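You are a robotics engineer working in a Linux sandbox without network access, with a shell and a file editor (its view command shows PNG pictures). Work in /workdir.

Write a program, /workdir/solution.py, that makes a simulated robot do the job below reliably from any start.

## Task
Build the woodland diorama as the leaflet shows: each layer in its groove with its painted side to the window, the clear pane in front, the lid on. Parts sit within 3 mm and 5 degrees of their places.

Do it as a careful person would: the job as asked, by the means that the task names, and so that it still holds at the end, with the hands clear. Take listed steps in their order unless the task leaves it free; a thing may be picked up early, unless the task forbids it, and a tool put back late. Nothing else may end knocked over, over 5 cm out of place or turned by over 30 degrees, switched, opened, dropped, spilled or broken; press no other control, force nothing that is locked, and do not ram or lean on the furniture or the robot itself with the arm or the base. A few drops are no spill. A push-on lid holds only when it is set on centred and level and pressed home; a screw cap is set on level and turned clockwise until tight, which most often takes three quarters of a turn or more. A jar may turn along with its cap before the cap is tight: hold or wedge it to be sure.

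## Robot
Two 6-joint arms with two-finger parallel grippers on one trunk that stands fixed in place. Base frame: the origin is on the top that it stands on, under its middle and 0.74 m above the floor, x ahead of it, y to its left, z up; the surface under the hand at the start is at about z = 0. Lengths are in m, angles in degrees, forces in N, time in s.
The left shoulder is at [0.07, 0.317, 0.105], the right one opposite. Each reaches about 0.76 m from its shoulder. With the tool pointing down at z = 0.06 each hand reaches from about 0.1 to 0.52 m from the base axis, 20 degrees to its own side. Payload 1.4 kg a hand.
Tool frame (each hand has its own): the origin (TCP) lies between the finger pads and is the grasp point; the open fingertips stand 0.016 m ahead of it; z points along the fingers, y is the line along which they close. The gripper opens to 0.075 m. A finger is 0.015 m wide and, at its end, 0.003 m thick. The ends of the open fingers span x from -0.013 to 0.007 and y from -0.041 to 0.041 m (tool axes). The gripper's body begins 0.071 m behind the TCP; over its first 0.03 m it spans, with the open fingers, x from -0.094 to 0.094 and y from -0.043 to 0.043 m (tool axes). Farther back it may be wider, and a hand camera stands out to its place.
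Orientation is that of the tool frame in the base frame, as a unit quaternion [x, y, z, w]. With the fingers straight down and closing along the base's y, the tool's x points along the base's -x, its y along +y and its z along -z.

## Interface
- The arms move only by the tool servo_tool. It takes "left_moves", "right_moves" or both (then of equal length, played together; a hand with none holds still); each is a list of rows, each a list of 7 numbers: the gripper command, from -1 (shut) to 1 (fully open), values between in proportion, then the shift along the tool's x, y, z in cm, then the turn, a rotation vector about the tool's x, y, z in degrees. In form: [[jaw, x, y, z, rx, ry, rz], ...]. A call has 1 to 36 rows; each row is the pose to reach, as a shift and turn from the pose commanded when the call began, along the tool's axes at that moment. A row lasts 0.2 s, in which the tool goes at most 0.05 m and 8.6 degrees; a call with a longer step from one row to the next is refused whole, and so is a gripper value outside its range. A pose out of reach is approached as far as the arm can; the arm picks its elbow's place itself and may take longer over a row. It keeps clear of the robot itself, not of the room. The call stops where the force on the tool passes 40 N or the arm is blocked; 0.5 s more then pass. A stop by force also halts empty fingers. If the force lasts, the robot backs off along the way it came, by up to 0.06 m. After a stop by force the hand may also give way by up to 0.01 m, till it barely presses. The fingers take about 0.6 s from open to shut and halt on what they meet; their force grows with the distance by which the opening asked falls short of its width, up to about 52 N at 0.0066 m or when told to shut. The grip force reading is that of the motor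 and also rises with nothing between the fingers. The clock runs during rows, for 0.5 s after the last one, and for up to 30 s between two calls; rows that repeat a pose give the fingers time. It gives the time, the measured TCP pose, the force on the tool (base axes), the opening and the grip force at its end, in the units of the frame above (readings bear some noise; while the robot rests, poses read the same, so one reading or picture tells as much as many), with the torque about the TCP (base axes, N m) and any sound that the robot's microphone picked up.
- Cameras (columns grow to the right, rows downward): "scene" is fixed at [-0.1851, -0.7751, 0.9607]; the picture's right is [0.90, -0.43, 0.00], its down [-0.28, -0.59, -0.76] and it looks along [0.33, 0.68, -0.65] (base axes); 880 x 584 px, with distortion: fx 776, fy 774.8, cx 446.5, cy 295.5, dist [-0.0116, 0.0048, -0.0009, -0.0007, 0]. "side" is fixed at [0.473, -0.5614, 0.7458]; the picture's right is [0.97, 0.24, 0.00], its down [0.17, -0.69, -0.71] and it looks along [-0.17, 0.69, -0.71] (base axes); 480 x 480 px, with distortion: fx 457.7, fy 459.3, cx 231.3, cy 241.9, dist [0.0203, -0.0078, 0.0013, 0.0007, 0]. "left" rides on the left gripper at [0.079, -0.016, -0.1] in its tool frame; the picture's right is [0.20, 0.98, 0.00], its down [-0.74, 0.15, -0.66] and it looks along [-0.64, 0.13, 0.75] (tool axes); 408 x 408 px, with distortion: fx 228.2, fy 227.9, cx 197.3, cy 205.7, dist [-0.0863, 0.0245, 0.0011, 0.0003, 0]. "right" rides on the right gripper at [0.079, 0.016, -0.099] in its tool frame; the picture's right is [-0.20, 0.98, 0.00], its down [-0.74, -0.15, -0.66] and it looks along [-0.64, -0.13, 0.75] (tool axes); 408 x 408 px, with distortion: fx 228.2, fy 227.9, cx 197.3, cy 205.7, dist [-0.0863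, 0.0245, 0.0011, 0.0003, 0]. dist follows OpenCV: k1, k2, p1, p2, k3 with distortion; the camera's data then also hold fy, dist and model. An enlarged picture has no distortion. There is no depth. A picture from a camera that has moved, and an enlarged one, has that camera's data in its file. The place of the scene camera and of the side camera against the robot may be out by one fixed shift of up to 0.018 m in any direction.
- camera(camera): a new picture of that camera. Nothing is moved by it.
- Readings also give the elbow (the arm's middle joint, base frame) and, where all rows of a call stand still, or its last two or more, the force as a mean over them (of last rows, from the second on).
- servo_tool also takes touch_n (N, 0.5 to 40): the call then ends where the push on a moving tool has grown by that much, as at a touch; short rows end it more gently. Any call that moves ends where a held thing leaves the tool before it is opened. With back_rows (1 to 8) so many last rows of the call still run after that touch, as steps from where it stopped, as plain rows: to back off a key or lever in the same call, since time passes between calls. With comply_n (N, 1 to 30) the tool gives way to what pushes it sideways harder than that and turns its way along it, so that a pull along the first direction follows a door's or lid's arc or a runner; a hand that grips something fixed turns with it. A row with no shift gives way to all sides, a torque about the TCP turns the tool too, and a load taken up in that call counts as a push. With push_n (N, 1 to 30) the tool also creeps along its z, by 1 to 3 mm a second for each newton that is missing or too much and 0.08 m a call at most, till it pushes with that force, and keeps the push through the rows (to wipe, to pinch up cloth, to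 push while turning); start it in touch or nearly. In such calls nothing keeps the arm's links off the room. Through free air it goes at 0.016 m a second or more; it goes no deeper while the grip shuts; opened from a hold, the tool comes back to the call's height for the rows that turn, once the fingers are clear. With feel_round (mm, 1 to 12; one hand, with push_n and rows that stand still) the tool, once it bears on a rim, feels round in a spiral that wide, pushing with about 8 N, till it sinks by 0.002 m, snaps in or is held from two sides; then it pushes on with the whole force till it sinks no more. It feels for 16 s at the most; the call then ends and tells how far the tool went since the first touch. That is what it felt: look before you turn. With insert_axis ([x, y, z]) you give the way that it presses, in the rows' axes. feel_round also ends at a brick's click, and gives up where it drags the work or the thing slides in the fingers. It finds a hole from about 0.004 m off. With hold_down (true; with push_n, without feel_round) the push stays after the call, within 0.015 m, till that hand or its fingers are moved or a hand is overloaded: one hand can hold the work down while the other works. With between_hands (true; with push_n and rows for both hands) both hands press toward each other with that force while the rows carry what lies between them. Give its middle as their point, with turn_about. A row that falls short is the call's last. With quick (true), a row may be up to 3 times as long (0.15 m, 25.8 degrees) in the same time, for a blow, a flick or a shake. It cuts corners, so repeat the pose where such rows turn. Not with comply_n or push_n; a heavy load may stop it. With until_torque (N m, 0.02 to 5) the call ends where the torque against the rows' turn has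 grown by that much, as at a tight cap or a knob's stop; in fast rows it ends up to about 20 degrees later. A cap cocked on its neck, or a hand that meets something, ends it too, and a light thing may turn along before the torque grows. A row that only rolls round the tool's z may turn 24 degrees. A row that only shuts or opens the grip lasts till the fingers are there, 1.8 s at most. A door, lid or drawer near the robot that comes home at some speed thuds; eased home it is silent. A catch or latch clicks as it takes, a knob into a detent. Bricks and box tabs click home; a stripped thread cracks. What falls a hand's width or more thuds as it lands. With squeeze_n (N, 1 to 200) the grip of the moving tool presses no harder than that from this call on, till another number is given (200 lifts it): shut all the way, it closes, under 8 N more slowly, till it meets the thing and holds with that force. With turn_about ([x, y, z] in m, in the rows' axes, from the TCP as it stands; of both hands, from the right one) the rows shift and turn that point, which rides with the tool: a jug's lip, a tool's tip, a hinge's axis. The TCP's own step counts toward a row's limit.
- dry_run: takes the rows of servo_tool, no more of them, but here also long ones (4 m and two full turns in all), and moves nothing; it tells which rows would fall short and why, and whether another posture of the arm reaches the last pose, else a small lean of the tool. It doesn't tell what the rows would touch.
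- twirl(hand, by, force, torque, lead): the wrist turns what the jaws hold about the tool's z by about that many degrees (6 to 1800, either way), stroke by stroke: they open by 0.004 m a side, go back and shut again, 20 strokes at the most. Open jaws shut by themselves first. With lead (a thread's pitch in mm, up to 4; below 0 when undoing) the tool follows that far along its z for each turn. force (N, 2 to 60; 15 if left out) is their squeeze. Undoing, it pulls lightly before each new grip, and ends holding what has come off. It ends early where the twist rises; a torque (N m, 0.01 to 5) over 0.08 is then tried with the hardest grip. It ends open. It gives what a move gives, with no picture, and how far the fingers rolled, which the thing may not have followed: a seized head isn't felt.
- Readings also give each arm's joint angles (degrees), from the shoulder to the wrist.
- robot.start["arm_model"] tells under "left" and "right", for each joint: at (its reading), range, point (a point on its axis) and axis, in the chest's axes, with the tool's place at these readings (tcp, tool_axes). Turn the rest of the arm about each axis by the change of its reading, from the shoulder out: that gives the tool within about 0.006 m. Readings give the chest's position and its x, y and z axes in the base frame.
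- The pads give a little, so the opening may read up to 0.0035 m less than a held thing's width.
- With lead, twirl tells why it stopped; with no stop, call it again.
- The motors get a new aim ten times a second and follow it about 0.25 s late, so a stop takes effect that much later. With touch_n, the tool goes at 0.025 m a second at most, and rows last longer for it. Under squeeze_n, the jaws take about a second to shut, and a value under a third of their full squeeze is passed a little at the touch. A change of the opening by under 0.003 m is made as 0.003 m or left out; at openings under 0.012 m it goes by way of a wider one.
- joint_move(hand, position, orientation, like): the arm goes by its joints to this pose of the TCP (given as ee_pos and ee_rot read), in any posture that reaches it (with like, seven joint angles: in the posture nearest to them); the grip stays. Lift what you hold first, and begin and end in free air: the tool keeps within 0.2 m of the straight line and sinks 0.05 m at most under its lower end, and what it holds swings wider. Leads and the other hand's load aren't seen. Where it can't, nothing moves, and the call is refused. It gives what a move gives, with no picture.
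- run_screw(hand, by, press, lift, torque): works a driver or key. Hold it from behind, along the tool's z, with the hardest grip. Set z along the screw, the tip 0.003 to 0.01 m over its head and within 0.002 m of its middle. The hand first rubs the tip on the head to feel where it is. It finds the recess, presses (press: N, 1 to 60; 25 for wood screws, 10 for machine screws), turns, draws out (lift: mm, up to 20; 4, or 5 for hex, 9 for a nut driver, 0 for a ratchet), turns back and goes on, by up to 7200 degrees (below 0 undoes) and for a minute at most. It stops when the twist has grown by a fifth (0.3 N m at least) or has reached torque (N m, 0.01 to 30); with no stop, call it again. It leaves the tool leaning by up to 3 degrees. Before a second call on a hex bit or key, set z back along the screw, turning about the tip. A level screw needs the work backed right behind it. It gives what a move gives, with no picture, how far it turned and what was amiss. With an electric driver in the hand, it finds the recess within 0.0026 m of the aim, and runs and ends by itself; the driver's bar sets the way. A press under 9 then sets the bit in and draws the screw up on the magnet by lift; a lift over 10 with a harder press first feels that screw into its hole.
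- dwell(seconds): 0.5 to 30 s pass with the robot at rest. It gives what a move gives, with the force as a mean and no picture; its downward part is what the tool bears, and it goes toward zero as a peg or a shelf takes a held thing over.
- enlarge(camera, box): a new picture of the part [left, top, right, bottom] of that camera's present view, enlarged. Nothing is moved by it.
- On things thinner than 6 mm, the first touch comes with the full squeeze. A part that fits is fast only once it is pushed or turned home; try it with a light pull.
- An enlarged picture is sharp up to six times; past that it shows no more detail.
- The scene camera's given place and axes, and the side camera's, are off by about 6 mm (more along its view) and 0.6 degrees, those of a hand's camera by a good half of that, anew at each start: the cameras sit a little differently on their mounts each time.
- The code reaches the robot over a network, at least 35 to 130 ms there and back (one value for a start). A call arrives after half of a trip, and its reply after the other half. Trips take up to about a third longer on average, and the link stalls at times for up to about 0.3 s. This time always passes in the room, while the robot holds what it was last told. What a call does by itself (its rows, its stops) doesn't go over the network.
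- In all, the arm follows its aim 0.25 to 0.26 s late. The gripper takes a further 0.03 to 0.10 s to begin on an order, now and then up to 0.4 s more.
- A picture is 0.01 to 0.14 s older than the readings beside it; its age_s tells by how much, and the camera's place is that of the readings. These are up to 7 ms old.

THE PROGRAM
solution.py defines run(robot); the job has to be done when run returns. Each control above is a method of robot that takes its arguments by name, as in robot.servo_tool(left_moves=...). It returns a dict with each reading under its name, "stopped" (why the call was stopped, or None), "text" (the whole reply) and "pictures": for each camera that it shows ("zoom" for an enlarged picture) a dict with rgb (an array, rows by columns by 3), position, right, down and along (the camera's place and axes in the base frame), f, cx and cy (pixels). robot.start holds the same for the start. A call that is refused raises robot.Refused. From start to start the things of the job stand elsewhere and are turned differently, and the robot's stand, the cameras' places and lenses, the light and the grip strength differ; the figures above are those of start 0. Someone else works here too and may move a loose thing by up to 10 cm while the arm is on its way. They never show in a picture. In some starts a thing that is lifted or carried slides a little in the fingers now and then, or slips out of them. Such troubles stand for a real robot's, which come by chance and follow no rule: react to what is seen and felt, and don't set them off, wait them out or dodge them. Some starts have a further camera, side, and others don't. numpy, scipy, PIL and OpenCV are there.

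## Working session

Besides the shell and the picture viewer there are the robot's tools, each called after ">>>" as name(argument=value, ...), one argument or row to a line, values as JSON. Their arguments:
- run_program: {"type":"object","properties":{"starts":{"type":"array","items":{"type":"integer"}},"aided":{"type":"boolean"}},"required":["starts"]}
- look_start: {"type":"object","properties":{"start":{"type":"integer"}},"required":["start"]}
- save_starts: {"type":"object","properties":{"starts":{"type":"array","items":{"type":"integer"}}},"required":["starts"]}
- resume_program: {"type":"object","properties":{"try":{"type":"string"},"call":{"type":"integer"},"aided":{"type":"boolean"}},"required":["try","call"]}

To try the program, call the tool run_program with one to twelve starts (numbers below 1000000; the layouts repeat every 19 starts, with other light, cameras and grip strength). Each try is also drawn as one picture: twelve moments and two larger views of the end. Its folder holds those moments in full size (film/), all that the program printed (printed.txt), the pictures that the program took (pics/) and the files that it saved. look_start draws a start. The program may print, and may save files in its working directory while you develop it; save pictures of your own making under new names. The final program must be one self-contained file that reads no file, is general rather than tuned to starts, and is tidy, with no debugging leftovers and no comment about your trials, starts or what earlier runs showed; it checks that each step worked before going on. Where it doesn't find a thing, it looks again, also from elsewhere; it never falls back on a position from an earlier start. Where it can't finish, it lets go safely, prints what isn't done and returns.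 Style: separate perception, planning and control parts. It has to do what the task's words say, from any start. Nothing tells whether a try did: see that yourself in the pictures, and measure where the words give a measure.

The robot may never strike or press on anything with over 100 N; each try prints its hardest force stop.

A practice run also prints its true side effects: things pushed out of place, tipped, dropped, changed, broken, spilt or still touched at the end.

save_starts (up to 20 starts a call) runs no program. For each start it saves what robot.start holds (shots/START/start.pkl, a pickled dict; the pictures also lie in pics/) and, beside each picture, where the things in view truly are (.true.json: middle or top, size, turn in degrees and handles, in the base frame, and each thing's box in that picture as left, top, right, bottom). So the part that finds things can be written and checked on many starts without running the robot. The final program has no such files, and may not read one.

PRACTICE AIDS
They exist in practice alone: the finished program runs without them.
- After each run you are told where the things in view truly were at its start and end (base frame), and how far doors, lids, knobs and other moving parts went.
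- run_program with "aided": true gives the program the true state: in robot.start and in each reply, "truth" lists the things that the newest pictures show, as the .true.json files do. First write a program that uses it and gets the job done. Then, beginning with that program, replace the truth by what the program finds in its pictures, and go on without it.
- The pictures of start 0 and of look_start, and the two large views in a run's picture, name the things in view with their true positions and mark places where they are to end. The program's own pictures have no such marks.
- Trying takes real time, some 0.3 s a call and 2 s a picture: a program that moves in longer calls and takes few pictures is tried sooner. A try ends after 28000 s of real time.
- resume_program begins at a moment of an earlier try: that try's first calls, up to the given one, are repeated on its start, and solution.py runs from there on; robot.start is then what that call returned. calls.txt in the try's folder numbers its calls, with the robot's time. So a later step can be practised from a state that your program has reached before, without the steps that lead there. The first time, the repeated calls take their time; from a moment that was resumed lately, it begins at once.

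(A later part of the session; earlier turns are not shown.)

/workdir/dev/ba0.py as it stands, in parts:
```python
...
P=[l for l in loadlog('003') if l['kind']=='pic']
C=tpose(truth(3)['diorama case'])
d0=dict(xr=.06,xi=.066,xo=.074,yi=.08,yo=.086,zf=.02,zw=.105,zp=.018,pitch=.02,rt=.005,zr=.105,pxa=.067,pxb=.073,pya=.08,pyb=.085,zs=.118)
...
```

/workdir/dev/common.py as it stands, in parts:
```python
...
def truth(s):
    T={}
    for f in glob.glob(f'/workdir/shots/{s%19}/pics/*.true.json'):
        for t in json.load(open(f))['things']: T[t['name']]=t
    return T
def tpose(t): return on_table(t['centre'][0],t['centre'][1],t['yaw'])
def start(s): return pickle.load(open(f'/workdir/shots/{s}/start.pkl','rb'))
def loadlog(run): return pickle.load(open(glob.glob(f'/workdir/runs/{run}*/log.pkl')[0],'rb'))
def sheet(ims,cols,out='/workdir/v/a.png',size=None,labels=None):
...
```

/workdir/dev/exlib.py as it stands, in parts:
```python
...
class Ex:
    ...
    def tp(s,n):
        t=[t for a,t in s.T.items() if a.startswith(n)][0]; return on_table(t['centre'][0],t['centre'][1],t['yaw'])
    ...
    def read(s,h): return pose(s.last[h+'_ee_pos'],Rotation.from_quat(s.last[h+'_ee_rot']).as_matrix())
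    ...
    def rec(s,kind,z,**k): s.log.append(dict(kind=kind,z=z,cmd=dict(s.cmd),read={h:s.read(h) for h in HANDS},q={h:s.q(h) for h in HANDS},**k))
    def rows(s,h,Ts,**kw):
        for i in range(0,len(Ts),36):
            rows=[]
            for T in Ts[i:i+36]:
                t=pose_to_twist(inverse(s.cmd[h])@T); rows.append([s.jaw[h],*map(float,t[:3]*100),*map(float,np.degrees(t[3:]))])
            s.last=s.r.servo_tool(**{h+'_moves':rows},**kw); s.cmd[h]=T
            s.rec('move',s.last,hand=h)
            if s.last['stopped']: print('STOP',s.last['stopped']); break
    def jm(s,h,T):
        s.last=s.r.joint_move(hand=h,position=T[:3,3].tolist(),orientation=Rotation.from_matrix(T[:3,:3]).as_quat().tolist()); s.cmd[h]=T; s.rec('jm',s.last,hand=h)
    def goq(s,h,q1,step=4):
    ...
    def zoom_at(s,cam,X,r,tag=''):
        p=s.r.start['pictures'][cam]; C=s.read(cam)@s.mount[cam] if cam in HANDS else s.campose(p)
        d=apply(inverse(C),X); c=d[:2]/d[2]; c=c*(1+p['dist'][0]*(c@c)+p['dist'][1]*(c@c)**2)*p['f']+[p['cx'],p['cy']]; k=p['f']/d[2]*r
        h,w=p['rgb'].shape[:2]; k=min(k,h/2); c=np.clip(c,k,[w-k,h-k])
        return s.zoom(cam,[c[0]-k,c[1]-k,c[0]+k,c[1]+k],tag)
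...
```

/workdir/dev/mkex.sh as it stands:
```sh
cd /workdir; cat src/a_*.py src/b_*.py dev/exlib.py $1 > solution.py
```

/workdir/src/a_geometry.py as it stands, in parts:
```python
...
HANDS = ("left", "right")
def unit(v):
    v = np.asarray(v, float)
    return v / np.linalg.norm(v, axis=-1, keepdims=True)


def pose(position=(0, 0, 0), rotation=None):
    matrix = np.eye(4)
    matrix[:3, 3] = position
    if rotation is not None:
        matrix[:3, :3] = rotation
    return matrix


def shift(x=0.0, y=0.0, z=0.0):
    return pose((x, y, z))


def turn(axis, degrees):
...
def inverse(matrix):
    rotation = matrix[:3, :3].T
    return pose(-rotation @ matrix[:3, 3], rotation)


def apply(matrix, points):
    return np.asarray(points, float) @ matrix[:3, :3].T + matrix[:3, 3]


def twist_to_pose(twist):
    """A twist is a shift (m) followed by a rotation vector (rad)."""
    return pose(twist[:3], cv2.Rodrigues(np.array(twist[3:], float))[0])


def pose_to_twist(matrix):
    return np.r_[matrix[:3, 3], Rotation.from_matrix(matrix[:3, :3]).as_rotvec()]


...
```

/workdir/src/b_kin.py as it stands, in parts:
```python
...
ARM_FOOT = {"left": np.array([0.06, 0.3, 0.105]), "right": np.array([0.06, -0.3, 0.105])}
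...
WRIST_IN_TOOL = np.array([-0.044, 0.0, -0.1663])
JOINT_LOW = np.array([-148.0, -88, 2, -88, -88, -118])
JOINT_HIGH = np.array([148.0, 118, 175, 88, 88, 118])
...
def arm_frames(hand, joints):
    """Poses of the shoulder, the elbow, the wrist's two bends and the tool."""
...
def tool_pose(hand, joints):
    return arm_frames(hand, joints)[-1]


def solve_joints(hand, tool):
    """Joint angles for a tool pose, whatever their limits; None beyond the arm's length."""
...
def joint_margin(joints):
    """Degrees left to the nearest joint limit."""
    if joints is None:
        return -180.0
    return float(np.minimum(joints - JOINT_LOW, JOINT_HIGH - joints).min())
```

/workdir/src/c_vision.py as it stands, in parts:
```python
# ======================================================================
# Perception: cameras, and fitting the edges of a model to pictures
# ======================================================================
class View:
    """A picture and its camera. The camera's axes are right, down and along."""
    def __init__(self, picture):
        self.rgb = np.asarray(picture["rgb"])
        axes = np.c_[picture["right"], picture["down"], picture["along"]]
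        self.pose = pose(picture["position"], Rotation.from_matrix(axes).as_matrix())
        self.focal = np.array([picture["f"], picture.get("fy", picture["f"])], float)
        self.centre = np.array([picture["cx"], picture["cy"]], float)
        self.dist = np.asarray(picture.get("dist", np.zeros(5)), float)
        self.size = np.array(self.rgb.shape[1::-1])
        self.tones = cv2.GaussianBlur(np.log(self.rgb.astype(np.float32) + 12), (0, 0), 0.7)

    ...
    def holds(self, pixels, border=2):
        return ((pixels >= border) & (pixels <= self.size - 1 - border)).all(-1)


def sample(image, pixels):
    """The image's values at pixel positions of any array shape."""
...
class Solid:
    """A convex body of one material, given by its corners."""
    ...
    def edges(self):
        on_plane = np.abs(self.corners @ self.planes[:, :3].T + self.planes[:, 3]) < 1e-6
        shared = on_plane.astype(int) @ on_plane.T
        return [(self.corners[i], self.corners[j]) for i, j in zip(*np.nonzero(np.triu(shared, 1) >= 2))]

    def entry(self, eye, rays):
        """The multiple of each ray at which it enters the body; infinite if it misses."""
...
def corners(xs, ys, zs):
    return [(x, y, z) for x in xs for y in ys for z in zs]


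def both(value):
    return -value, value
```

```bash
cd /workdir; cat >> src/c_vision.py <<'EOF'


def prism(outline, axis, ends, material):
    """A convex outline drawn out along one of the axes."""
    return Solid([np.insert(np.array(point, float), axis, end) for point in outline for end in ends], material)


# Materials. HIDING ones cover edges but offer none; the woods and the floor rise in lightness.
BACKGROUND, HIDING, DARK_WOOD, PALE_WOOD, FLOOR, BOARD, PAINT, COPPER = range(8)


def first_hit(solids, eye, rays):
    """How far along each ray the first of the bodies lies, and its material."""
    entries = np.array([solid.entry(eye, rays) for solid in solids])
    depth = entries.min(0)
    materials = np.array([solid.material for solid in solids])[entries.argmin(0)]
    return depth, np.where(np.isfinite(depth), materials, BACKGROUND)


class Model:
    """A thing made of convex bodies, with marks spread along their edges."""

    def __init__(self, solids, spacing=0.008, keep=None):
        self.solids = solids
        points, tangents = [], []
        for solid in solids:
            for a, b in solid.edges() if solid.material != HIDING else ():
                count = int(np.ceil(np.linalg.norm(b - a) / spacing))
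                points += [a + (b - a) * (k + 0.5) / count for k in range(count)]
                tangents += [unit(b - a)] * count
        self.points, self.tangents = np.array(points), np.array(tangents)
        if keep is not None:
            kept = keep(self.points, self.tangents)
            self.points, self.tangents = self.points[kept], self.tangents[kept]


class Marks:
    """Those marks of a model that a view should show as a border between two materials."""

    def __init__(self, model, view, in_camera, covers=()):
        """in_camera is the model's expected pose; covers are bodies in the model's frame."""
        local = apply(in_camera, model.points)
        pixels = view.pixels(local)
        index = np.nonzero(view.holds(pixels, 4) & (local[:, 2] > 0.02))[0]
        eye = inverse(in_camera)[:3, 3]
        rays = model.points[index] - eye
        step = np.linalg.norm(rays, axis=1, keepdims=True) / view.focal[0]
        aside = unit(np.cross(rays, model.tangents[index]) + 1e-12) * step
        solids = list(model.solids) + list(covers)
        depth, material = first_hit(solids, eye, np.concatenate([rays, rays - 1.2 * aside, rays + 1.2 * aside]))
        depth, (_, before, after) = depth[:len(index)], material.reshape(3, -1)
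        seen = (depth > 0.998) & (before != after) & (before != HIDING) & (after != HIDING)
        self.view, self.index = view, index[seen]
        self.before, self.after = before[seen], after[seen]
        self.points, self.pixels = model.points[self.index], pixels[self.index]
        ahead = view.pixels(apply(in_camera, self.points + 1e-4 * model.tangents[self.index]))
        self.along = unit(ahead - self.pixels + 1e-12)
        self.normal = np.c_[-self.along[:, 1], self.along[:, 0]]
        lightness = np.array([3, 0, 1, 3, 4, 3, 0, 0])
        known = (lightness[self.before] > 0) & (lightness[self.after] > 0)
        self.sign = np.sign(lightness[self.after] - lightness[self.before]) * known

    def search(self, reach, choices=5):
        """Collect the likeliest edges within so many pixels to either side of each mark."""
        offsets = np.arange(-int(reach) - 3, int(reach) + 4)
        line = self.pixels[:, None] + offsets[:, None] * self.normal[:, None]
        colours = np.mean([sample(self.view.smooth, line + k * self.along[:, None]) for k in (-2, -1, 0, 1, 2)], 0)
        slope = np.gradient(colours, axis=1)
        steep = np.sqrt((slope ** 2).mean(2))
        left, middle, right = steep[:, 1:-3], steep[:, 2:-2], steep[:, 3:-1]
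        before, after = colours[:, :-4], colours[:, 4:]
        contrast = np.sqrt(((after - before) ** 2).mean(2)) / ((after + before).mean(2) / 2 + 25)
        worth = contrast ** 2 / (contrast ** 2 + 0.12 ** 2) * (middle > left) * (middle >= right)
        worth *= self.view.holds(line[:, 2:-2]) * self.plausible(before, after)
        fine = offsets[2:-2] + 0.5 * (right - left) / np.maximum(2 * middle - left - right, 1e-6)
        best = np.argsort(-worth, axis=1)[:, :choices]
        self.worth = np.take_along_axis(worth, best, 1)
        self.offsets = np.where(self.worth > 0, np.take_along_axis(fine, best, 1), 0)
        return self

    def plausible(self, before, after):
        return (after - before).mean(2) * self.sign[:, None] >= 0

    def displacement(self, in_camera):
        return ((self.view.pixels(apply(in_camera, self.points)) - self.pixels) * self.normal).sum(1)

    def match(self, displacement, blur):
        """For each mark, the way to the edge that it belongs to, and how sure that is."""
        miss = self.offsets - displacement[:, None]
        odds = self.worth * np.exp(-0.5 * (miss / blur) ** 2)
        total = odds.sum(1)
        return (odds * miss).sum(1) / (total + 1e-9), total / (total + 0.15)
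EOF
python3 - <<'EOF'
import re
p='/workdir/src/c_vision.py'; s=open(p).read()
s=s.replace("self.tones = cv2.GaussianBlur(np.log(self.rgb.astype(np.float32) + 12), (0, 0), 0.7)","self.smooth = cv2.GaussianBlur(self.rgb.astype(np.float32), (0, 0), 0.6)")
open(p,'w').write(s)
EOF
cat >> dev/common.py <<'EOF'
def overlay(view,items,k=2):
    im=cv2.resize((255*(view.rgb/255.)**.8).astype(np.uint8),None,fx=k,fy=k,interpolation=cv2.INTER_CUBIC)
    for px,al,w in items:
        for p,a,c in zip(px,al,w):
            p=(p+.5)*k-.5
            if np.abs(p).max()>1e4: continue
            cv2.line(im,tuple(((p-2*a)*16).astype(int).tolist()),tuple(((p+2*a)*16).astype(int).tolist()),(0,255,0) if c>.5 else (255,0,0),1,cv2.LINE_AA,4)
    return im
EOF
cd dev; cat > ba1.py <<'EOF'
from common import *
P=[l for l in loadlog('003') if l['kind']=='pic']
C=tpose(truth(3)['diorama case'])
d0=dict(xr=.0606,xi=.0665,xo=.0745,yi=.0802,yo=.0848,zf=.022,zw=.105,zp=.02,rt=.0046,rw=.0075,zc=.099,zr=.1049,pxa=.067,pxb=.0726,pya=.079,pyb=.084,zs=.116,py=.078,wx=.055,wz0=.03,wz1=.096,ye=.0801,pitch=.02)
def build(d):
    globals().update(d)
    S=[Solid(corners(both(.08),both(.092),(0,zp-.001)),DARK_WOOD),Solid(corners(both(xr+.001),both(yi),(0.01,zf)),FLOOR),Solid(corners(both(xi),(yi,yo),(.01,zw)),DARK_WOOD),
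       Solid(corners(both(xi),(-yi,-yo),(.01,wz0)),DARK_WOOD),Solid(corners(both(xi),(-yi,-yo),(wz1,zw)),DARK_WOOD)]
    for s in (-1,1):
        S.append(Solid(corners((s*xi,s*xo),both(yo),(.01,zw)),DARK_WOOD)); S.append(Solid(corners((s*wx,s*xi),(-yi,-yo),(.01,zw)),DARK_WOOD))
        for k in range(-3,4):
            y=k*pitch; S.append(prism([(y-rw,.02),(y+rw,.02),(y+rw,zc),(y+rt,zr),(y-rt,zr),(y-rw,zc)],0,(s*xr,s*xi),PALE_WOOD))
        for t in (-1,1):
            y=4*pitch; S.append(prism([(t*(y-rw),.02),(t*ye,.02),(t*ye,zr),(t*(y-rt),zr),(t*(y-rw),zc)],0,(s*xr,s*xi),PALE_WOOD))
            S.append(Solid(corners((s*xi,s*xo),(t*py,t*yo),(zw,zs))+corners((s*pxa,s*pxb),(t*pya,t*pyb),(.123,)),DARK_WOOD))
    return S
EI=None
class M2:
    def __init__(s,d,solids=True):
        global EI
        s.solids=build(d)
        if EI is None:
            EI=[]
            for k,so in enumerate(s.solids):
                for a,b in so.edges():
                    i=np.where((so.corners==a).all(1))[0][0]; j=np.where((so.corners==b).all(1))[0][0]; L=np.linalg.norm(a-b); n=int(np.ceil(L/.006)) if L>.02 else 3
                    EI+=[(k,i,j,(m+1)/(n+1)) for m in range(n)]
        A=np.array([s.solids[k].corners[i] for k,i,j,f in EI]);B=np.array([s.solids[k].corners[j] for k,i,j,f in EI]);f=np.array([e[3] for e in EI])[:,None]
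        s.points=A+(B-A)*f; s.tangents=unit(B-A)
groups=[([View(P[i]['pic']) for i in g],C) for g in [range(7,12),[13,15,16,17],range(19,24),[3],[0]]]
for s in (12,18):
    for cam,n,z in pickle.load(open(f'/workdir/runs/002_start{s}/out.pkl','rb')):
        if n=='diorama case': groups.append(([View(z['pictures']['zoom'])],tpose(truth(s)['diorama case'])))
M=M2(d0); poses=[]
def coarse(v,T):
    m=Marks(M,v,T); g=cv2.GaussianBlur(np.log(v.smooth.mean(2)+15),(0,0),2); G=np.dstack(np.gradient(g)[::-1]); G/=np.linalg.norm(G,axis=2,keepdims=True)+.02
    sh=np.mgrid[-60:61:2,-60:61:2].reshape(2,-1).T
    sc=((sample(G,m.pixels[None]+sh[:,None])*m.normal).sum(2)*m.sign).mean(1); b=sh[sc.argmax()]
    return shift(*(b/v.focal*T[2,3]),0)@T
for vs,C in groups:
    v=vs[0]; T=coarse(v,inverse(v.pose)@C)
    for reach in (15,8,5):
        m=Marks(M,v,T).search(reach)
        for blur in np.geomspace(reach/2.5,1,8):
            d=m.displacement(T); r,w=m.match(d,blur); J=np.array([(m.displacement(T@twist_to_pose(e*1e-5))-d)/1e-5 for e in np.eye(6)]).T
            T=T@twist_to_pose(np.linalg.solve(J.T@(J*w[:,None]),J.T@(w*r)))
    print(w.mean(),len(w)); poses.append(T)
x=np.array(list(d0.values())); n=len(x)
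for it in range(10):
    M=M2(dict(zip(d0,x))); D=[M2(dict(zip(d0,x+e*1e-5))).points for e in np.eye(n)]
    N=n+6*len(groups); H=np.zeros((N,N)); b=np.zeros(N); H[:n,:n]=np.eye(n)/.001**2; ims=[]; R=[]
    for g,(vs,C) in enumerate(groups):
        T=poses[g]
        for v in vs:
            m=Marks(M,v,T).search(12); r,w=m.match(np.zeros(len(m.points)),max(1.2,4-it*.5)); J=np.zeros((len(r),N))
            for k in range(n): J[:,k]=((v.pixels(apply(T,D[k][m.index]))-m.pixels)*m.normal).sum(1)/1e-5
            J[:,n+6*g:n+6*g+6]=np.array([m.displacement(T@twist_to_pose(e*1e-5))/1e-5 for e in np.eye(6)]).T
            H+=J.T@(J*w[:,None]); b+=J.T@(w*r); ims.append(overlay(v,[(m.pixels,m.along,w)])); R.append(np.sqrt((w*r*r).sum()/w.sum()))
    s=np.linalg.solve(H,b); x+=s[:n]
    for g in range(len(groups)): poses[g]=poses[g]@twist_to_pose(s[n+6*g:n+6*g+6])
print(np.round(R,2)); print({k:round(v*1000,2) for k,v in zip(d0,x.tolist())})
for (vs,C),T in zip(groups,poses):
    t=pose_to_twist(inverse(vs[0].pose)@C@inverse(T)); print(t[:3]*1000,np.degrees(t[3:]))
sheet([ims[4],ims[14]],2)
EOF
python3 ba1.py
```

```text
0.6665227805943695 983
0.7249102988633839 960
0.47858869259438364 637
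0.7408224841637021 547
0.7077325534268465 543
0.7209158841583105 829
0.7097554016440737 849
0.7212257901863982 822
0.6458900379048731 844
[0.68 0.8  0.71 0.75 0.68 0.58 0.63 0.89 0.83 0.83 0.44 0.8  0.82 1.17 0.58 0.58 0.58 0.69 0.57 0.59]
{'xr': 59.91, 'xi': 66.05, 'xo': 73.9, 'yi': 80.31, 'yo': 86.02, 'zf': 18.86, 'zw': 101.75, 'zp': 19.41, 'rt': 5.1, 'rw': 7.4, 'zc': 97.22, 'zr': 101.91, 'pxa': 66.72, 'pxb': 71.03, 'pya': 78.97, 'pyb': 82.65, 'zs': 114.67, 'py': 77.83, 'wx': 56.04, 'wz0': 28.61, 'wz1': 93.96, 'ye': 79.77, 'pitch': 20.09}
[-11.6806  -3.902   14.3762] [-2.7951  2.6934  0.1681]
[ 0.1491 -7.7998  0.08  ] [ 3.2548 -1.5996 -0.3191]
[  5.601  -10.8968  -0.0091] [-0.8126  3.1716  1.7487]
[-15.8702  -4.2952  -3.9374] [ 0.2316  0.0081 -0.0232]
[-16.0637 -11.0022   8.9617] [-0.4919  0.3231 -0.0184]
[ -9.4548 -12.6749  10.6291] [-0.0311  0.8072  0.6399]
[-6.636  -8.9662 -0.4201] [-0.4824  0.0281  0.1317]
[  6.5431 -13.6056   4.2878] [ 0.2545 -0.4728  0.8486]
[-11.8583  -7.5732   8.6075] [-0.198   0.0669 -0.161 ]
```

View /workdir/v/a.png

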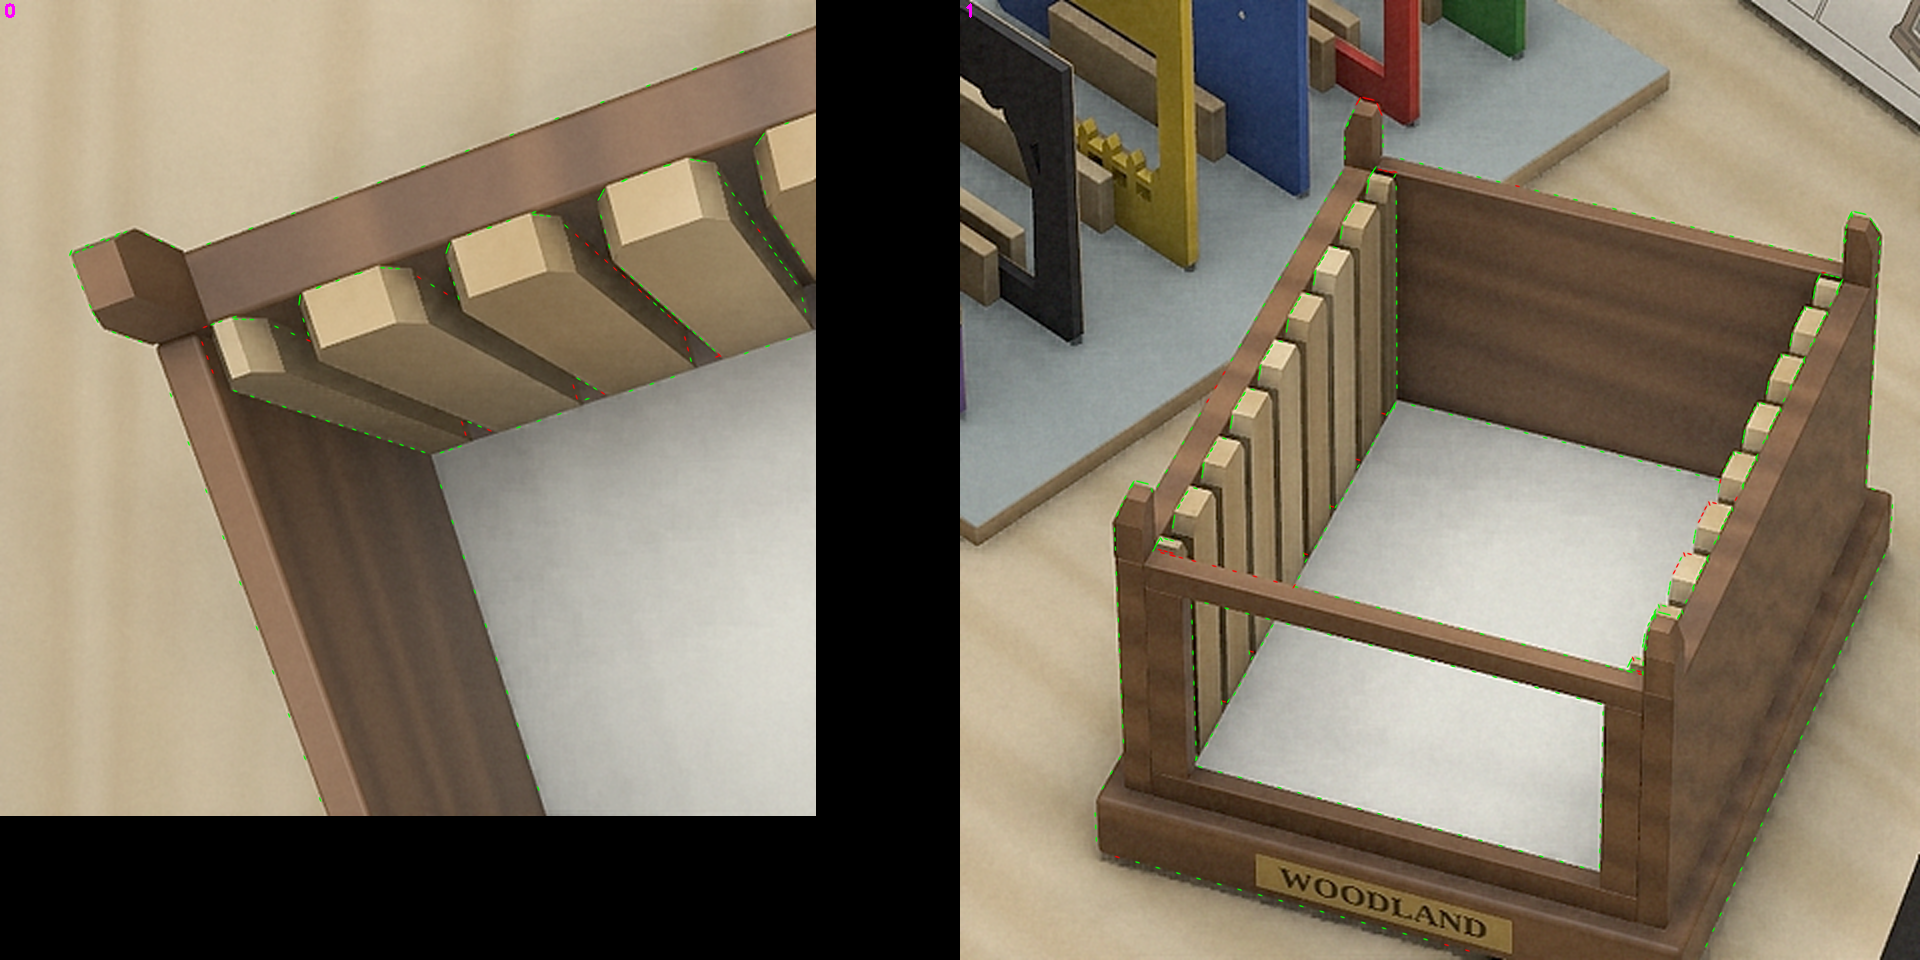

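```bash
cd /workdir
cd dev; cat > reach2.py <<'EOF'
from common import *
order=['blue','purple','teal','green','yellow','red','black','clear']
def ikv(hand,T):
    w=T[:,:3,:3]@WRIST_IN_TOOL+T[:,:3,3]-ARM_FOOT[hand]; sw=np.arctan2(w[:,1],w[:,0]); c,s=np.cos(sw),np.sin(sw)
    loc=lambda v:(c*v[:,0]+s*v[:,1],-s*v[:,0]+c*v[:,1],v[:,2])
    a,b,u=loc(T[:,:3,2]); p=np.arctan2(-u,a); y=np.arcsin(np.clip(b,-1,1))
    ya,yb,yu=loc(T[:,:3,1]); x1=np.cos(p)*ya-np.sin(p)*yu; z1=np.sin(p)*ya+np.cos(p)*yu; y2=-np.sin(y)*x1+np.cos(y)*yb; r=np.arctan2(z1,y2)
    out=np.hypot(w[:,0],w[:,1])-.02-.074*np.cos(p); h=w[:,2]+.074*np.sin(p); sp=np.hypot(out,h); f=np.hypot(.245,.06); ok=sp<.5; sp=np.minimum(sp,.51)
    sh=np.arctan2(out,h)-np.arccos((.264**2+sp**2-f*f)/(2*.264*sp)); el=np.pi+np.arctan2(.06,.245)-np.arccos((.264**2+f*f-sp**2)/(2*.264*f))
    q=np.degrees(np.c_[sw,sh,el,p-sh-el+np.pi/2,y,r]); m=np.minimum(q-JOINT_LOW,JOINT_HIGH-q).min(1)
    return q,np.where(ok,m,-99)
def grasp(flip,tilt,u=0): return shift(u,0,0.088)@turn('z',180*flip)@turn('y',180-tilt)@shift(z=-0.008)
opts=[(f,t,u) for f in (0,1) for t in range(-60,61,5) for u in (-.04,-.02,0,.02,.04)]
G=np.array([grasp(*o) for o in opts])
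def need(h,F,mar=3):
    out=np.full(len(G),99.)
    for l in range(30,-1,-1):
        out[ikv(h,F@turn('x',l)@G)[1]>mar]=l
    return out
if __name__=='__main__':
  for s in range(19):
    T=truth(s); C=tpose(T['diorama case'])
    if s==4: continue
    o=f'{s:2d}'
    for k,n in enumerate(order):
        L=tpose([t for a,t in T.items() if a.startswith(n)][0]); best=[]
        for h in HANDS:
            a=need(h,L@shift(z=.02)); b=need(h,C@shift(0,.07-.02*k,.1)); c=np.maximum(a,b)+.1*(a+b)+np.array([abs(t)*.01+abs(u)*5 for f,t,u in opts]); i=c.argmin()
            best.append((c[i],f'{h[0]}{opts[i][0]} {opts[i][1]:3d} {opts[i][2]*100:2.0f}:{a[i]:2.0f},{b[i]:2.0f}'))
        o+=' | '+min(best)[1]
    print(o)
EOF
python3 reach2.py
```

```text
 0 | l1 -20  2: 0, 2 | l1 -20  2: 0, 1 | l0  35  0: 0, 0 | l1 -15  4: 1, 0 | l1 -15  2: 0, 0 | l1 -15  2: 0, 0 | l1 -15  0: 0, 0 | l0  30  0: 0, 0
 1 | l0  15  4: 0, 0 | l1   0  0: 0,99 | l0  35  0: 0, 0 | l0  10  0: 0, 0 | l0  10  4: 0, 2 | l0  10  0: 0, 0 | l1   0  0: 0,99 | r1  30  0: 0, 0
 2 | r1  20  0: 0, 0 | r1  20  0: 0, 0 | r0 -15 -4: 0, 0 | r1  30  0: 0, 0 | r1  20  0: 0, 0 | r1  25  0: 0, 0 | r1  20  0: 0, 0 | r0   0  0: 0,99
 3 | l0  15  0: 0, 0 | l0  10  0: 0, 0 | r0 -30  0: 0, 0 | l0  10  0: 0, 0 | l0  10  0: 0, 0 | l0  10  0: 0, 0 | l0  10  0: 0, 0 | r1  25  0: 0, 0
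 5 | l0  50  0: 0, 0 | l0  50  0: 0, 0 | r0 -20 -4: 0, 2 | l0  45  0: 0, 0 | l0  45  0: 0, 0 | l0  45  0: 0, 0 | l0  45  0: 0, 0 | r0 -10 -4: 0,17
 6 | l1 -20  4: 1, 2 | l1 -20  4: 0, 1 | l0  40  0: 0, 0 | l1 -10  2: 2, 3 | l1 -15  2: 0, 0 | l1 -15  4: 0, 0 | l1 -15  0: 0, 0 | l0  30  0: 0, 0
 7 | l0  60  0: 0, 0 | l0  60  0: 0, 0 | r0 -10 -4: 0, 6 | l0  55  0: 0, 0 | l0  55  0: 0, 0 | l0  50  0: 0, 0 | l0  50  0: 0, 0 | r0  15  4: 0,19
 8 | l1 -20  4: 1, 7 | l1 -15  0: 0, 7 | l0  50  0: 0, 0 | l1 -15  4: 1, 4 | l1 -20  4: 1, 0 | l1 -15  4: 0, 1 | l1 -15  4: 0, 0 | l0  35  0: 0, 0
 9 | l0  60 -2: 0, 0 | l0  60  0: 0, 0 | r0 -20 -4: 3, 3 | l0  55  0: 0, 0 | l0  55  0: 0, 0 | l0  55  0: 0, 0 | l0  50  0: 0, 0 | r0 -10 -4: 0, 7
10 | l1 -35  4: 0, 3 | r1  60  2: 0, 0 | r1  45  0: 0, 0 | l1 -25  4: 0, 1 | l1 -30  2: 0, 0 | l1 -25  2: 0, 0 | l1 -25  2: 0, 0 | r1  35  0: 0, 0
11 | l0  45  0: 0, 0 | l0  45  0: 0, 0 | r0 -20 -4: 0, 4 | l0  45  0: 0, 0 | l0  45  0: 0, 0 | l0  45  0: 0, 0 | l0  40  0: 0, 0 | r0   0  0: 0,99
12 | l1 -15  4: 0, 0 | l1 -15  2: 0, 0 | r1  30  0: 0, 0 | l0  15  4: 2, 0 | l1 -15  2: 0, 0 | l0  15  2: 0, 0 | l1 -20  2: 0, 0 | r1  25  0: 0, 0
13 | l1 -25  4: 0,10 | r1  60  4: 5, 0 | r1  45  0: 0, 0 | l1 -15  4: 0, 7 | l1 -15  4: 0, 6 | l1 -20  4: 0, 5 | l1 -10  4: 0, 5 | r1  40  0: 0, 0
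14 | l0  15  0: 0, 0 | l0  15  0: 0, 0 | l0  40  0: 0, 0 | l0  15  4: 1, 0 | l0  15  0: 0, 0 | l0  10  0: 0, 0 | l0  10  0: 0, 0 | r0 -20  0: 0, 0
15 | l0  15  0: 0, 0 | l1 -20 -2: 0, 0 | l0  35  0: 0, 0 | l0  10  0: 0, 0 | l0  10  0: 0, 0 | l0  10  0: 0, 0 | l0  10  2: 0, 0 | r1  20  0: 0, 0
16 | l1 -40  4: 0, 0 | l1 -35  4: 0, 0 | r1  50  0: 0, 0 | l1 -25  4: 0, 0 | l1 -30  0: 0, 0 | l1 -25  0: 0, 0 | l1 -20  0: 0, 0 | l0  30  0: 0, 0
17 | r1  25  0: 0, 0 | r1  15  0: 0, 0 | r0 -20  0: 0, 0 | r1  45  0: 0, 0 | r1  20  0: 0, 0 | r1  35  0: 0, 0 | r1  15  0: 0, 0 | r1  10 -4: 0, 0
18 | l0  50  0: 0, 0 | l0  50  0: 0, 0 | r0 -15 -4: 0, 3 | l0  45  0: 0, 0 | l0  45  0: 0, 0 | l0  45  0: 0, 0 | l0  45  0: 0, 0 | r0 -10 -4: 0,17
```

```bash
cd /workdir; cat > dev/ex2.py <<'EOF'
def main(e):
    C=e.tp('diorama case'); rng=np.random.default_rng(0)
    for h in HANDS:
        q=e.q(h); e.goq(h,[q[0],-10,85,70,0,0]); e.jm(h,e.cmd[h])
    for h,sg in (('right',-1),('left',1)): e.goq(h,[50*sg,-10,85,70,0,0])
    for h,sg in (('right',-1),('left',1)):
        n=0
        for k in range(1500):
            az=rng.uniform(0,6.3); el=rng.uniform(.4,1.5); r=rng.uniform(.24,.34)
            tg=apply(C,[0,0,.07]); eye=tg+r*np.array([np.cos(az)*np.cos(el),np.sin(az)*np.cos(el),np.sin(el)])
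            d=unit(tg-eye); x=unit(np.cross(d,[0.3,1,0.1])); B=pose(eye,np.c_[x,np.cross(d,x),d])
            T=B@turn('z',rng.uniform(0,360))@turn('x',-20)@inverse(e.mount[h]); q=solve_joints(h,T)
            if joint_margin(q)<4: continue
            pts=np.r_[apply(T,[[0,.04,.016],[0,-.04,.016],[-.094,.043,-.07],[-.094,-.043,-.07],[.094,0,-.09]]),[f[:3,3] for f in arm_frames(h,q)[2:]]]
            if pts[:,2].min()<.16 or pts[:,0].max()>.5 or pts[:,0].min()<.13: continue
            e.goq(h,[e.q(h)[0],-10,85,60,0,0]); e.goq(h,q); e.zoom_at(h,tg,0.125,'cal'); n+=1
            if n%6==0:
                for j in range(2):
                    e.goq(h,q+rng.choice([-2.5,2.5],6)); e.goq(h,q); e.zoom_at(h,tg,0.125,'cal')
            if n==24: break
        q=np.array([-55.*sg,25,60,50,-5*sg,10]); e.goq(h,[e.q(h)[0],-10,85,60,0,0]); e.goq(h,q)
        for d in [.2,.4,.6,.8,1,1.3,1.6,2,2.2,2.4,2.2,2,1.7,1.4,1.1,.8,.5,.2,0,-.2,2,0,4,0]:
            e.rows(h,[tool_pose(h,q+d)]); e.log[-1]['tag']='fric'
        for t in (1,3,10):
            e.last=e.r.dwell(seconds=t); e.rec('dwell',e.last,hand=h,tag='fric')
        e.goq(h,[e.q(h)[0],-10,85,60,0,0]); e.goq(h,[50*sg,-10,85,70,0,0])
EOF
sh dev/mkex.sh dev/ex2.py
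```

```text
(no output)
```

>>> run_program(
  starts=[12,5],
  aided=true,
)

```text
start 12: the program crashed; ended at 203 s after 127 calls; force stops 0; side effects: none; picture: runs/004_start12/film.png
truly, at the start (base frame, m): diorama case middle [0.256, 0.119, 0.062], turned -105.0 degrees; blue sky layer middle [0.367, 0.404, 0.058], turned -101.0 degrees; purple mountain layer middle [0.234, 0.428, 0.058], turned -101.0 degrees; teal hill layer middle [0.268, -0.198, 0.058], turned -92.0 degrees; green fir layer middle [0.455, 0.387, 0.058], turned -101.0 degrees; yellow fence layer middle [0.323, 0.412, 0.058], turned -101.0 degrees; red toadstool layer middle [0.411, 0.395, 0.058], turned -101.0 degrees; black bough layer middle [0.279, 0.42, 0.058], turned -101.0 degrees; clear pane middle [0.226, -0.197, 0.058], turned -92.0 degrees; skylight lid middle [0.39, -0.203, 0.036], turned -92.0 degrees; lid board middle [0.348, -0.201, 0.014], turned -92.0 degrees; layer rack middle [0.345, 0.408, 0.014], turned -101.0 degrees; floral paper pad middle [0.63, -0.325, 0.006], turned -88.0 degrees; door lever middle [-0.111, 0.772, 0.281], turned to -0.0 degrees (shut 0.0, open 40.0); diorama leaflet middle [0.627, 0.084, 0.133], turned -90.0 degrees
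truly, at the end (base frame, m): diorama case middle [0.256, 0.119, 0.062], turned -105.0 degrees; blue sky layer middle [0.367, 0.404, 0.058], turned -101.0 degrees; purple mountain layer middle [0.234, 0.428, 0.058], turned -101.0 degrees; teal hill layer middle [0.268, -0.198, 0.058], turned -92.0 degrees; green fir layer middle [0.455, 0.387, 0.058], turned -101.0 degrees; yellow fence layer middle [0.323, 0.412, 0.058], turned -101.0 degrees; red toadstool layer middle [0.411, 0.395, 0.058], turned -101.0 degrees; black bough layer middle [0.279, 0.42, 0.058], turned -101.0 degrees; clear pane middle [0.226, -0.197, 0.058], turned -92.0 degrees; skylight lid middle [0.39, -0.203, 0.036], turned -92.0 degrees; layer rack middle [0.345, 0.408, 0.014], turned -101.0 degrees; diorama leaflet middle [0.627, 0.084, 0.133], turned -90.0 degrees; lid board middle [0.348, -0.201, 0.014], turned -92.0 degrees; door lever middle [-0.111, 0.772, 0.281], turned to -0.0 degrees (shut 0.0, open 40.0)
truly, parts that move: door lever turns from 0 (shut) to 40 (open) degrees: -0 at the start, -0 to -0 on the way, -0 at the end
.
.
.
.
.

Traceback (most recent call last):
  File "solution.py", line 204, in run
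    try: main(e)
         ~~~~^^^
  File "solution.py", line 228, in main
    e.rows(h,[tool_pose(h,q+d)]); e.log[-1]['tag']='fric'
    ~~~~~~^^^^^^^^^^^^^^^^^^^^^^
  File "solution.py", line 163, in rows
    s.last=s.r.servo_tool(**{h+'_moves':rows},**kw); s.cmd[h]=T
           ~~~~~~~~~~~~~~^^^^^^^^^^^^^^^^^^^^^^^^^^
Refused: row 1 steps farther than a row can; nothing moved

start 5: the program crashed; ended at 93 s after 67 calls; force stops 1, the hardest at 59 N; side effects: none; picture: runs/004_start5/film.png
truly, at the start (base frame, m): diorama case middle [0.275, -0.209, 0.062], turned -79.0 degrees; blue sky layer middle [0.294, 0.157, 0.058], turned -82.0 degrees; purple mountain layer middle [0.16, 0.138, 0.058], turned -82.0 degrees; teal hill layer middle [0.191, -0.445, 0.058], turned -98.0 degrees; green fir layer middle [0.383, 0.17, 0.058], turned -82.0 degrees; yellow fence layer middle [0.249, 0.151, 0.058], turned -82.0 degrees; red toadstool layer middle [0.338, 0.163, 0.058], turned -82.0 degrees; black bough layer middle [0.205, 0.145, 0.058], turned -82.0 degrees; clear pane middle [0.149, -0.439, 0.058], turned -98.0 degrees; skylight lid middle [0.311, -0.462, 0.036], turned -98.0 degrees; diorama leaflet middle [0.577, -0.165, 0.133], turned -88.0 degrees; ledger paper pad middle [0.58, 0.31, 0.006], turned -93.0 degrees; layer rack middle [0.272, 0.154, 0.014], turned -82.0 degrees; lid board middle [0.27, -0.456, 0.014], turned -98.0 degrees; floral paper pad middle [0.58, -0.575, 0.006], turned -88.0 degrees
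truly, at the end (base frame, m): diorama case middle [0.275, -0.209, 0.062], turned -79.0 degrees; blue sky layer middle [0.294, 0.157, 0.058], turned -82.0 degrees; purple mountain layer middle [0.16, 0.138, 0.058], turned -82.0 degrees; teal hill layer middle [0.191, -0.445, 0.058], turned -98.0 degrees; green fir layer middle [0.383, 0.17, 0.058], turned -82.0 degrees; yellow fence layer middle [0.249, 0.151, 0.058], turned -82.0 degrees; red toadstool layer middle [0.338, 0.163, 0.058], turned -82.0 degrees; black bough layer middle [0.205, 0.145, 0.058], turned -82.0 degrees; clear pane middle [0.149, -0.439, 0.058], turned -98.0 degrees; skylight lid middle [0.311, -0.462, 0.036], turned -98.0 degrees; layer rack middle [0.272, 0.154, 0.014], turned -82.0 degrees; ledger paper pad middle [0.58, 0.31, 0.006], turned -93.0 degrees; diorama leaflet middle [0.577, -0.165, 0.133], turned -88.0 degrees
STOP stopped in row 7 (left hand): the force on the tool passed its limit at 59 N (the readings are from after the stop); the commanded pose is now the measured one
.
.
.
.
.

Traceback (most recent call last):
  File "solution.py", line 204, in run
    try: main(e)
         ~~~~^^^
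  File "solution.py", line 228, in main
    e.rows(h,[tool_pose(h,q+d)]); e.log[-1]['tag']='fric'
    ~~~~~~^^^^^^^^^^^^^^^^^^^^^^
  File "solution.py", line 163, in rows
    s.last=s.r.servo_tool(**{h+'_moves':rows},**kw); s.cmd[h]=T
           ~~~~~~~~~~~~~~^^^^^^^^^^^^^^^^^^^^^^^^^^
Refused: row 1 steps farther than a row can; nothing moved
```

```bash
cd /workdir/dev; python3 -c "
from common import *
np.set_printoptions(precision=2)
L=loadlog('004_start12')
F=[l for l in L if l.get('tag')=='fric' and l['hand']=='right']
h='right';q0=np.array([55,25,60,50,5,10])
for l in F: print((solve_joints(h,l['cmd'][h])-q0)[0].round(1),l['q'][h]-q0,l['z'][h+'_ft_force'],l['z']['time_s'])
"
```

```text
0.2 [ 0.3 -0.1  0.2  0.6 -0.4 -0.2] [-0.7, -0.6, -0.3] 186.4
0.4 [ 0.4  0.   0.8  0.4 -0.2  0.2] [-1.3, -2.4, -1.7] 187.2
0.6 [ 0.7  0.1  0.9  0.4 -0.2  0.2] [-1.1, -0.6, 1.1] 188.0
0.8 [0.9 0.7 0.7 0.5 0.1 0.4] [-1.0, -1.0, -0.5] 188.8
1.0 [1.1 0.7 1.1 0.5 0.3 0.7] [-0.7, 0.3, 0.8] 189.6
1.3 [1.2 1.3 0.9 0.7 0.8 0.8] [0.7, 0.6, 1.3] 190.3
1.6 [1.4 1.6 1.2 1.1 1.  1.2] [-0.8, -0.6, -0.1] 191.1
2.0 [1.7 2.1 1.5 1.4 1.5 1.4] [-1.9, -2.1, -1.4] 191.8
2.2 [1.9 2.5 1.7 1.8 1.8 1.8] [-0.9, -0.9, -0.8] 192.7
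2.4 [2.3 2.7 1.7 2.2 1.9 1.9] [-1.1, -2.9, -1.7] 193.4
2.2 [2.2 2.6 1.8 2.3 1.9 1.9] [1.4, 1.3, 0.3] 194.2
2.0 [2.  2.6 1.3 2.3 1.8 1.9] [-0.8, -0.6, -1.3] 194.9
1.7 [1.9 2.2 1.5 2.3 1.7 1.9] [0.1, 1.5, 0.2] 195.7
1.4 [1.6 1.6 1.5 2.  1.6 1.8] [1.0, 2.8, 1.7] 196.5
1.1 [1.1 1.6 0.9 1.8 1.6 1.6] [1.1, 1.3, 0.5] 197.2
0.8 [0.9 1.  1.1 1.2 1.2 1.2] [1.3, 2.7, 0.9] 198.0
0.5 [0.6 1.  0.  1.1 0.8 1. ] [0.6, 2.5, 1.9] 198.8
0.2 [0.3 0.4 0.6 0.6 0.6 0.5] [-0.2, 0.1, -1.3] 199.6
0.0 [ 0.   0.4 -0.1  0.6  0.6  0.5] [-1.2, -0.3, -1.9] 200.3
-0.2 [-0.1  0.2 -0.5  0.5  0.   0.3] [1.3, 2.9, 2.1] 201.3
2.0 [1.9 1.7 2.1 1.3 1.2 1.3] [0.8, -0.5, 0.2] 202.1
0.0 [-0.1  0.6  0.   0.5  0.5  0.5] [1.2, 1.6, 0.8] 202.9
```

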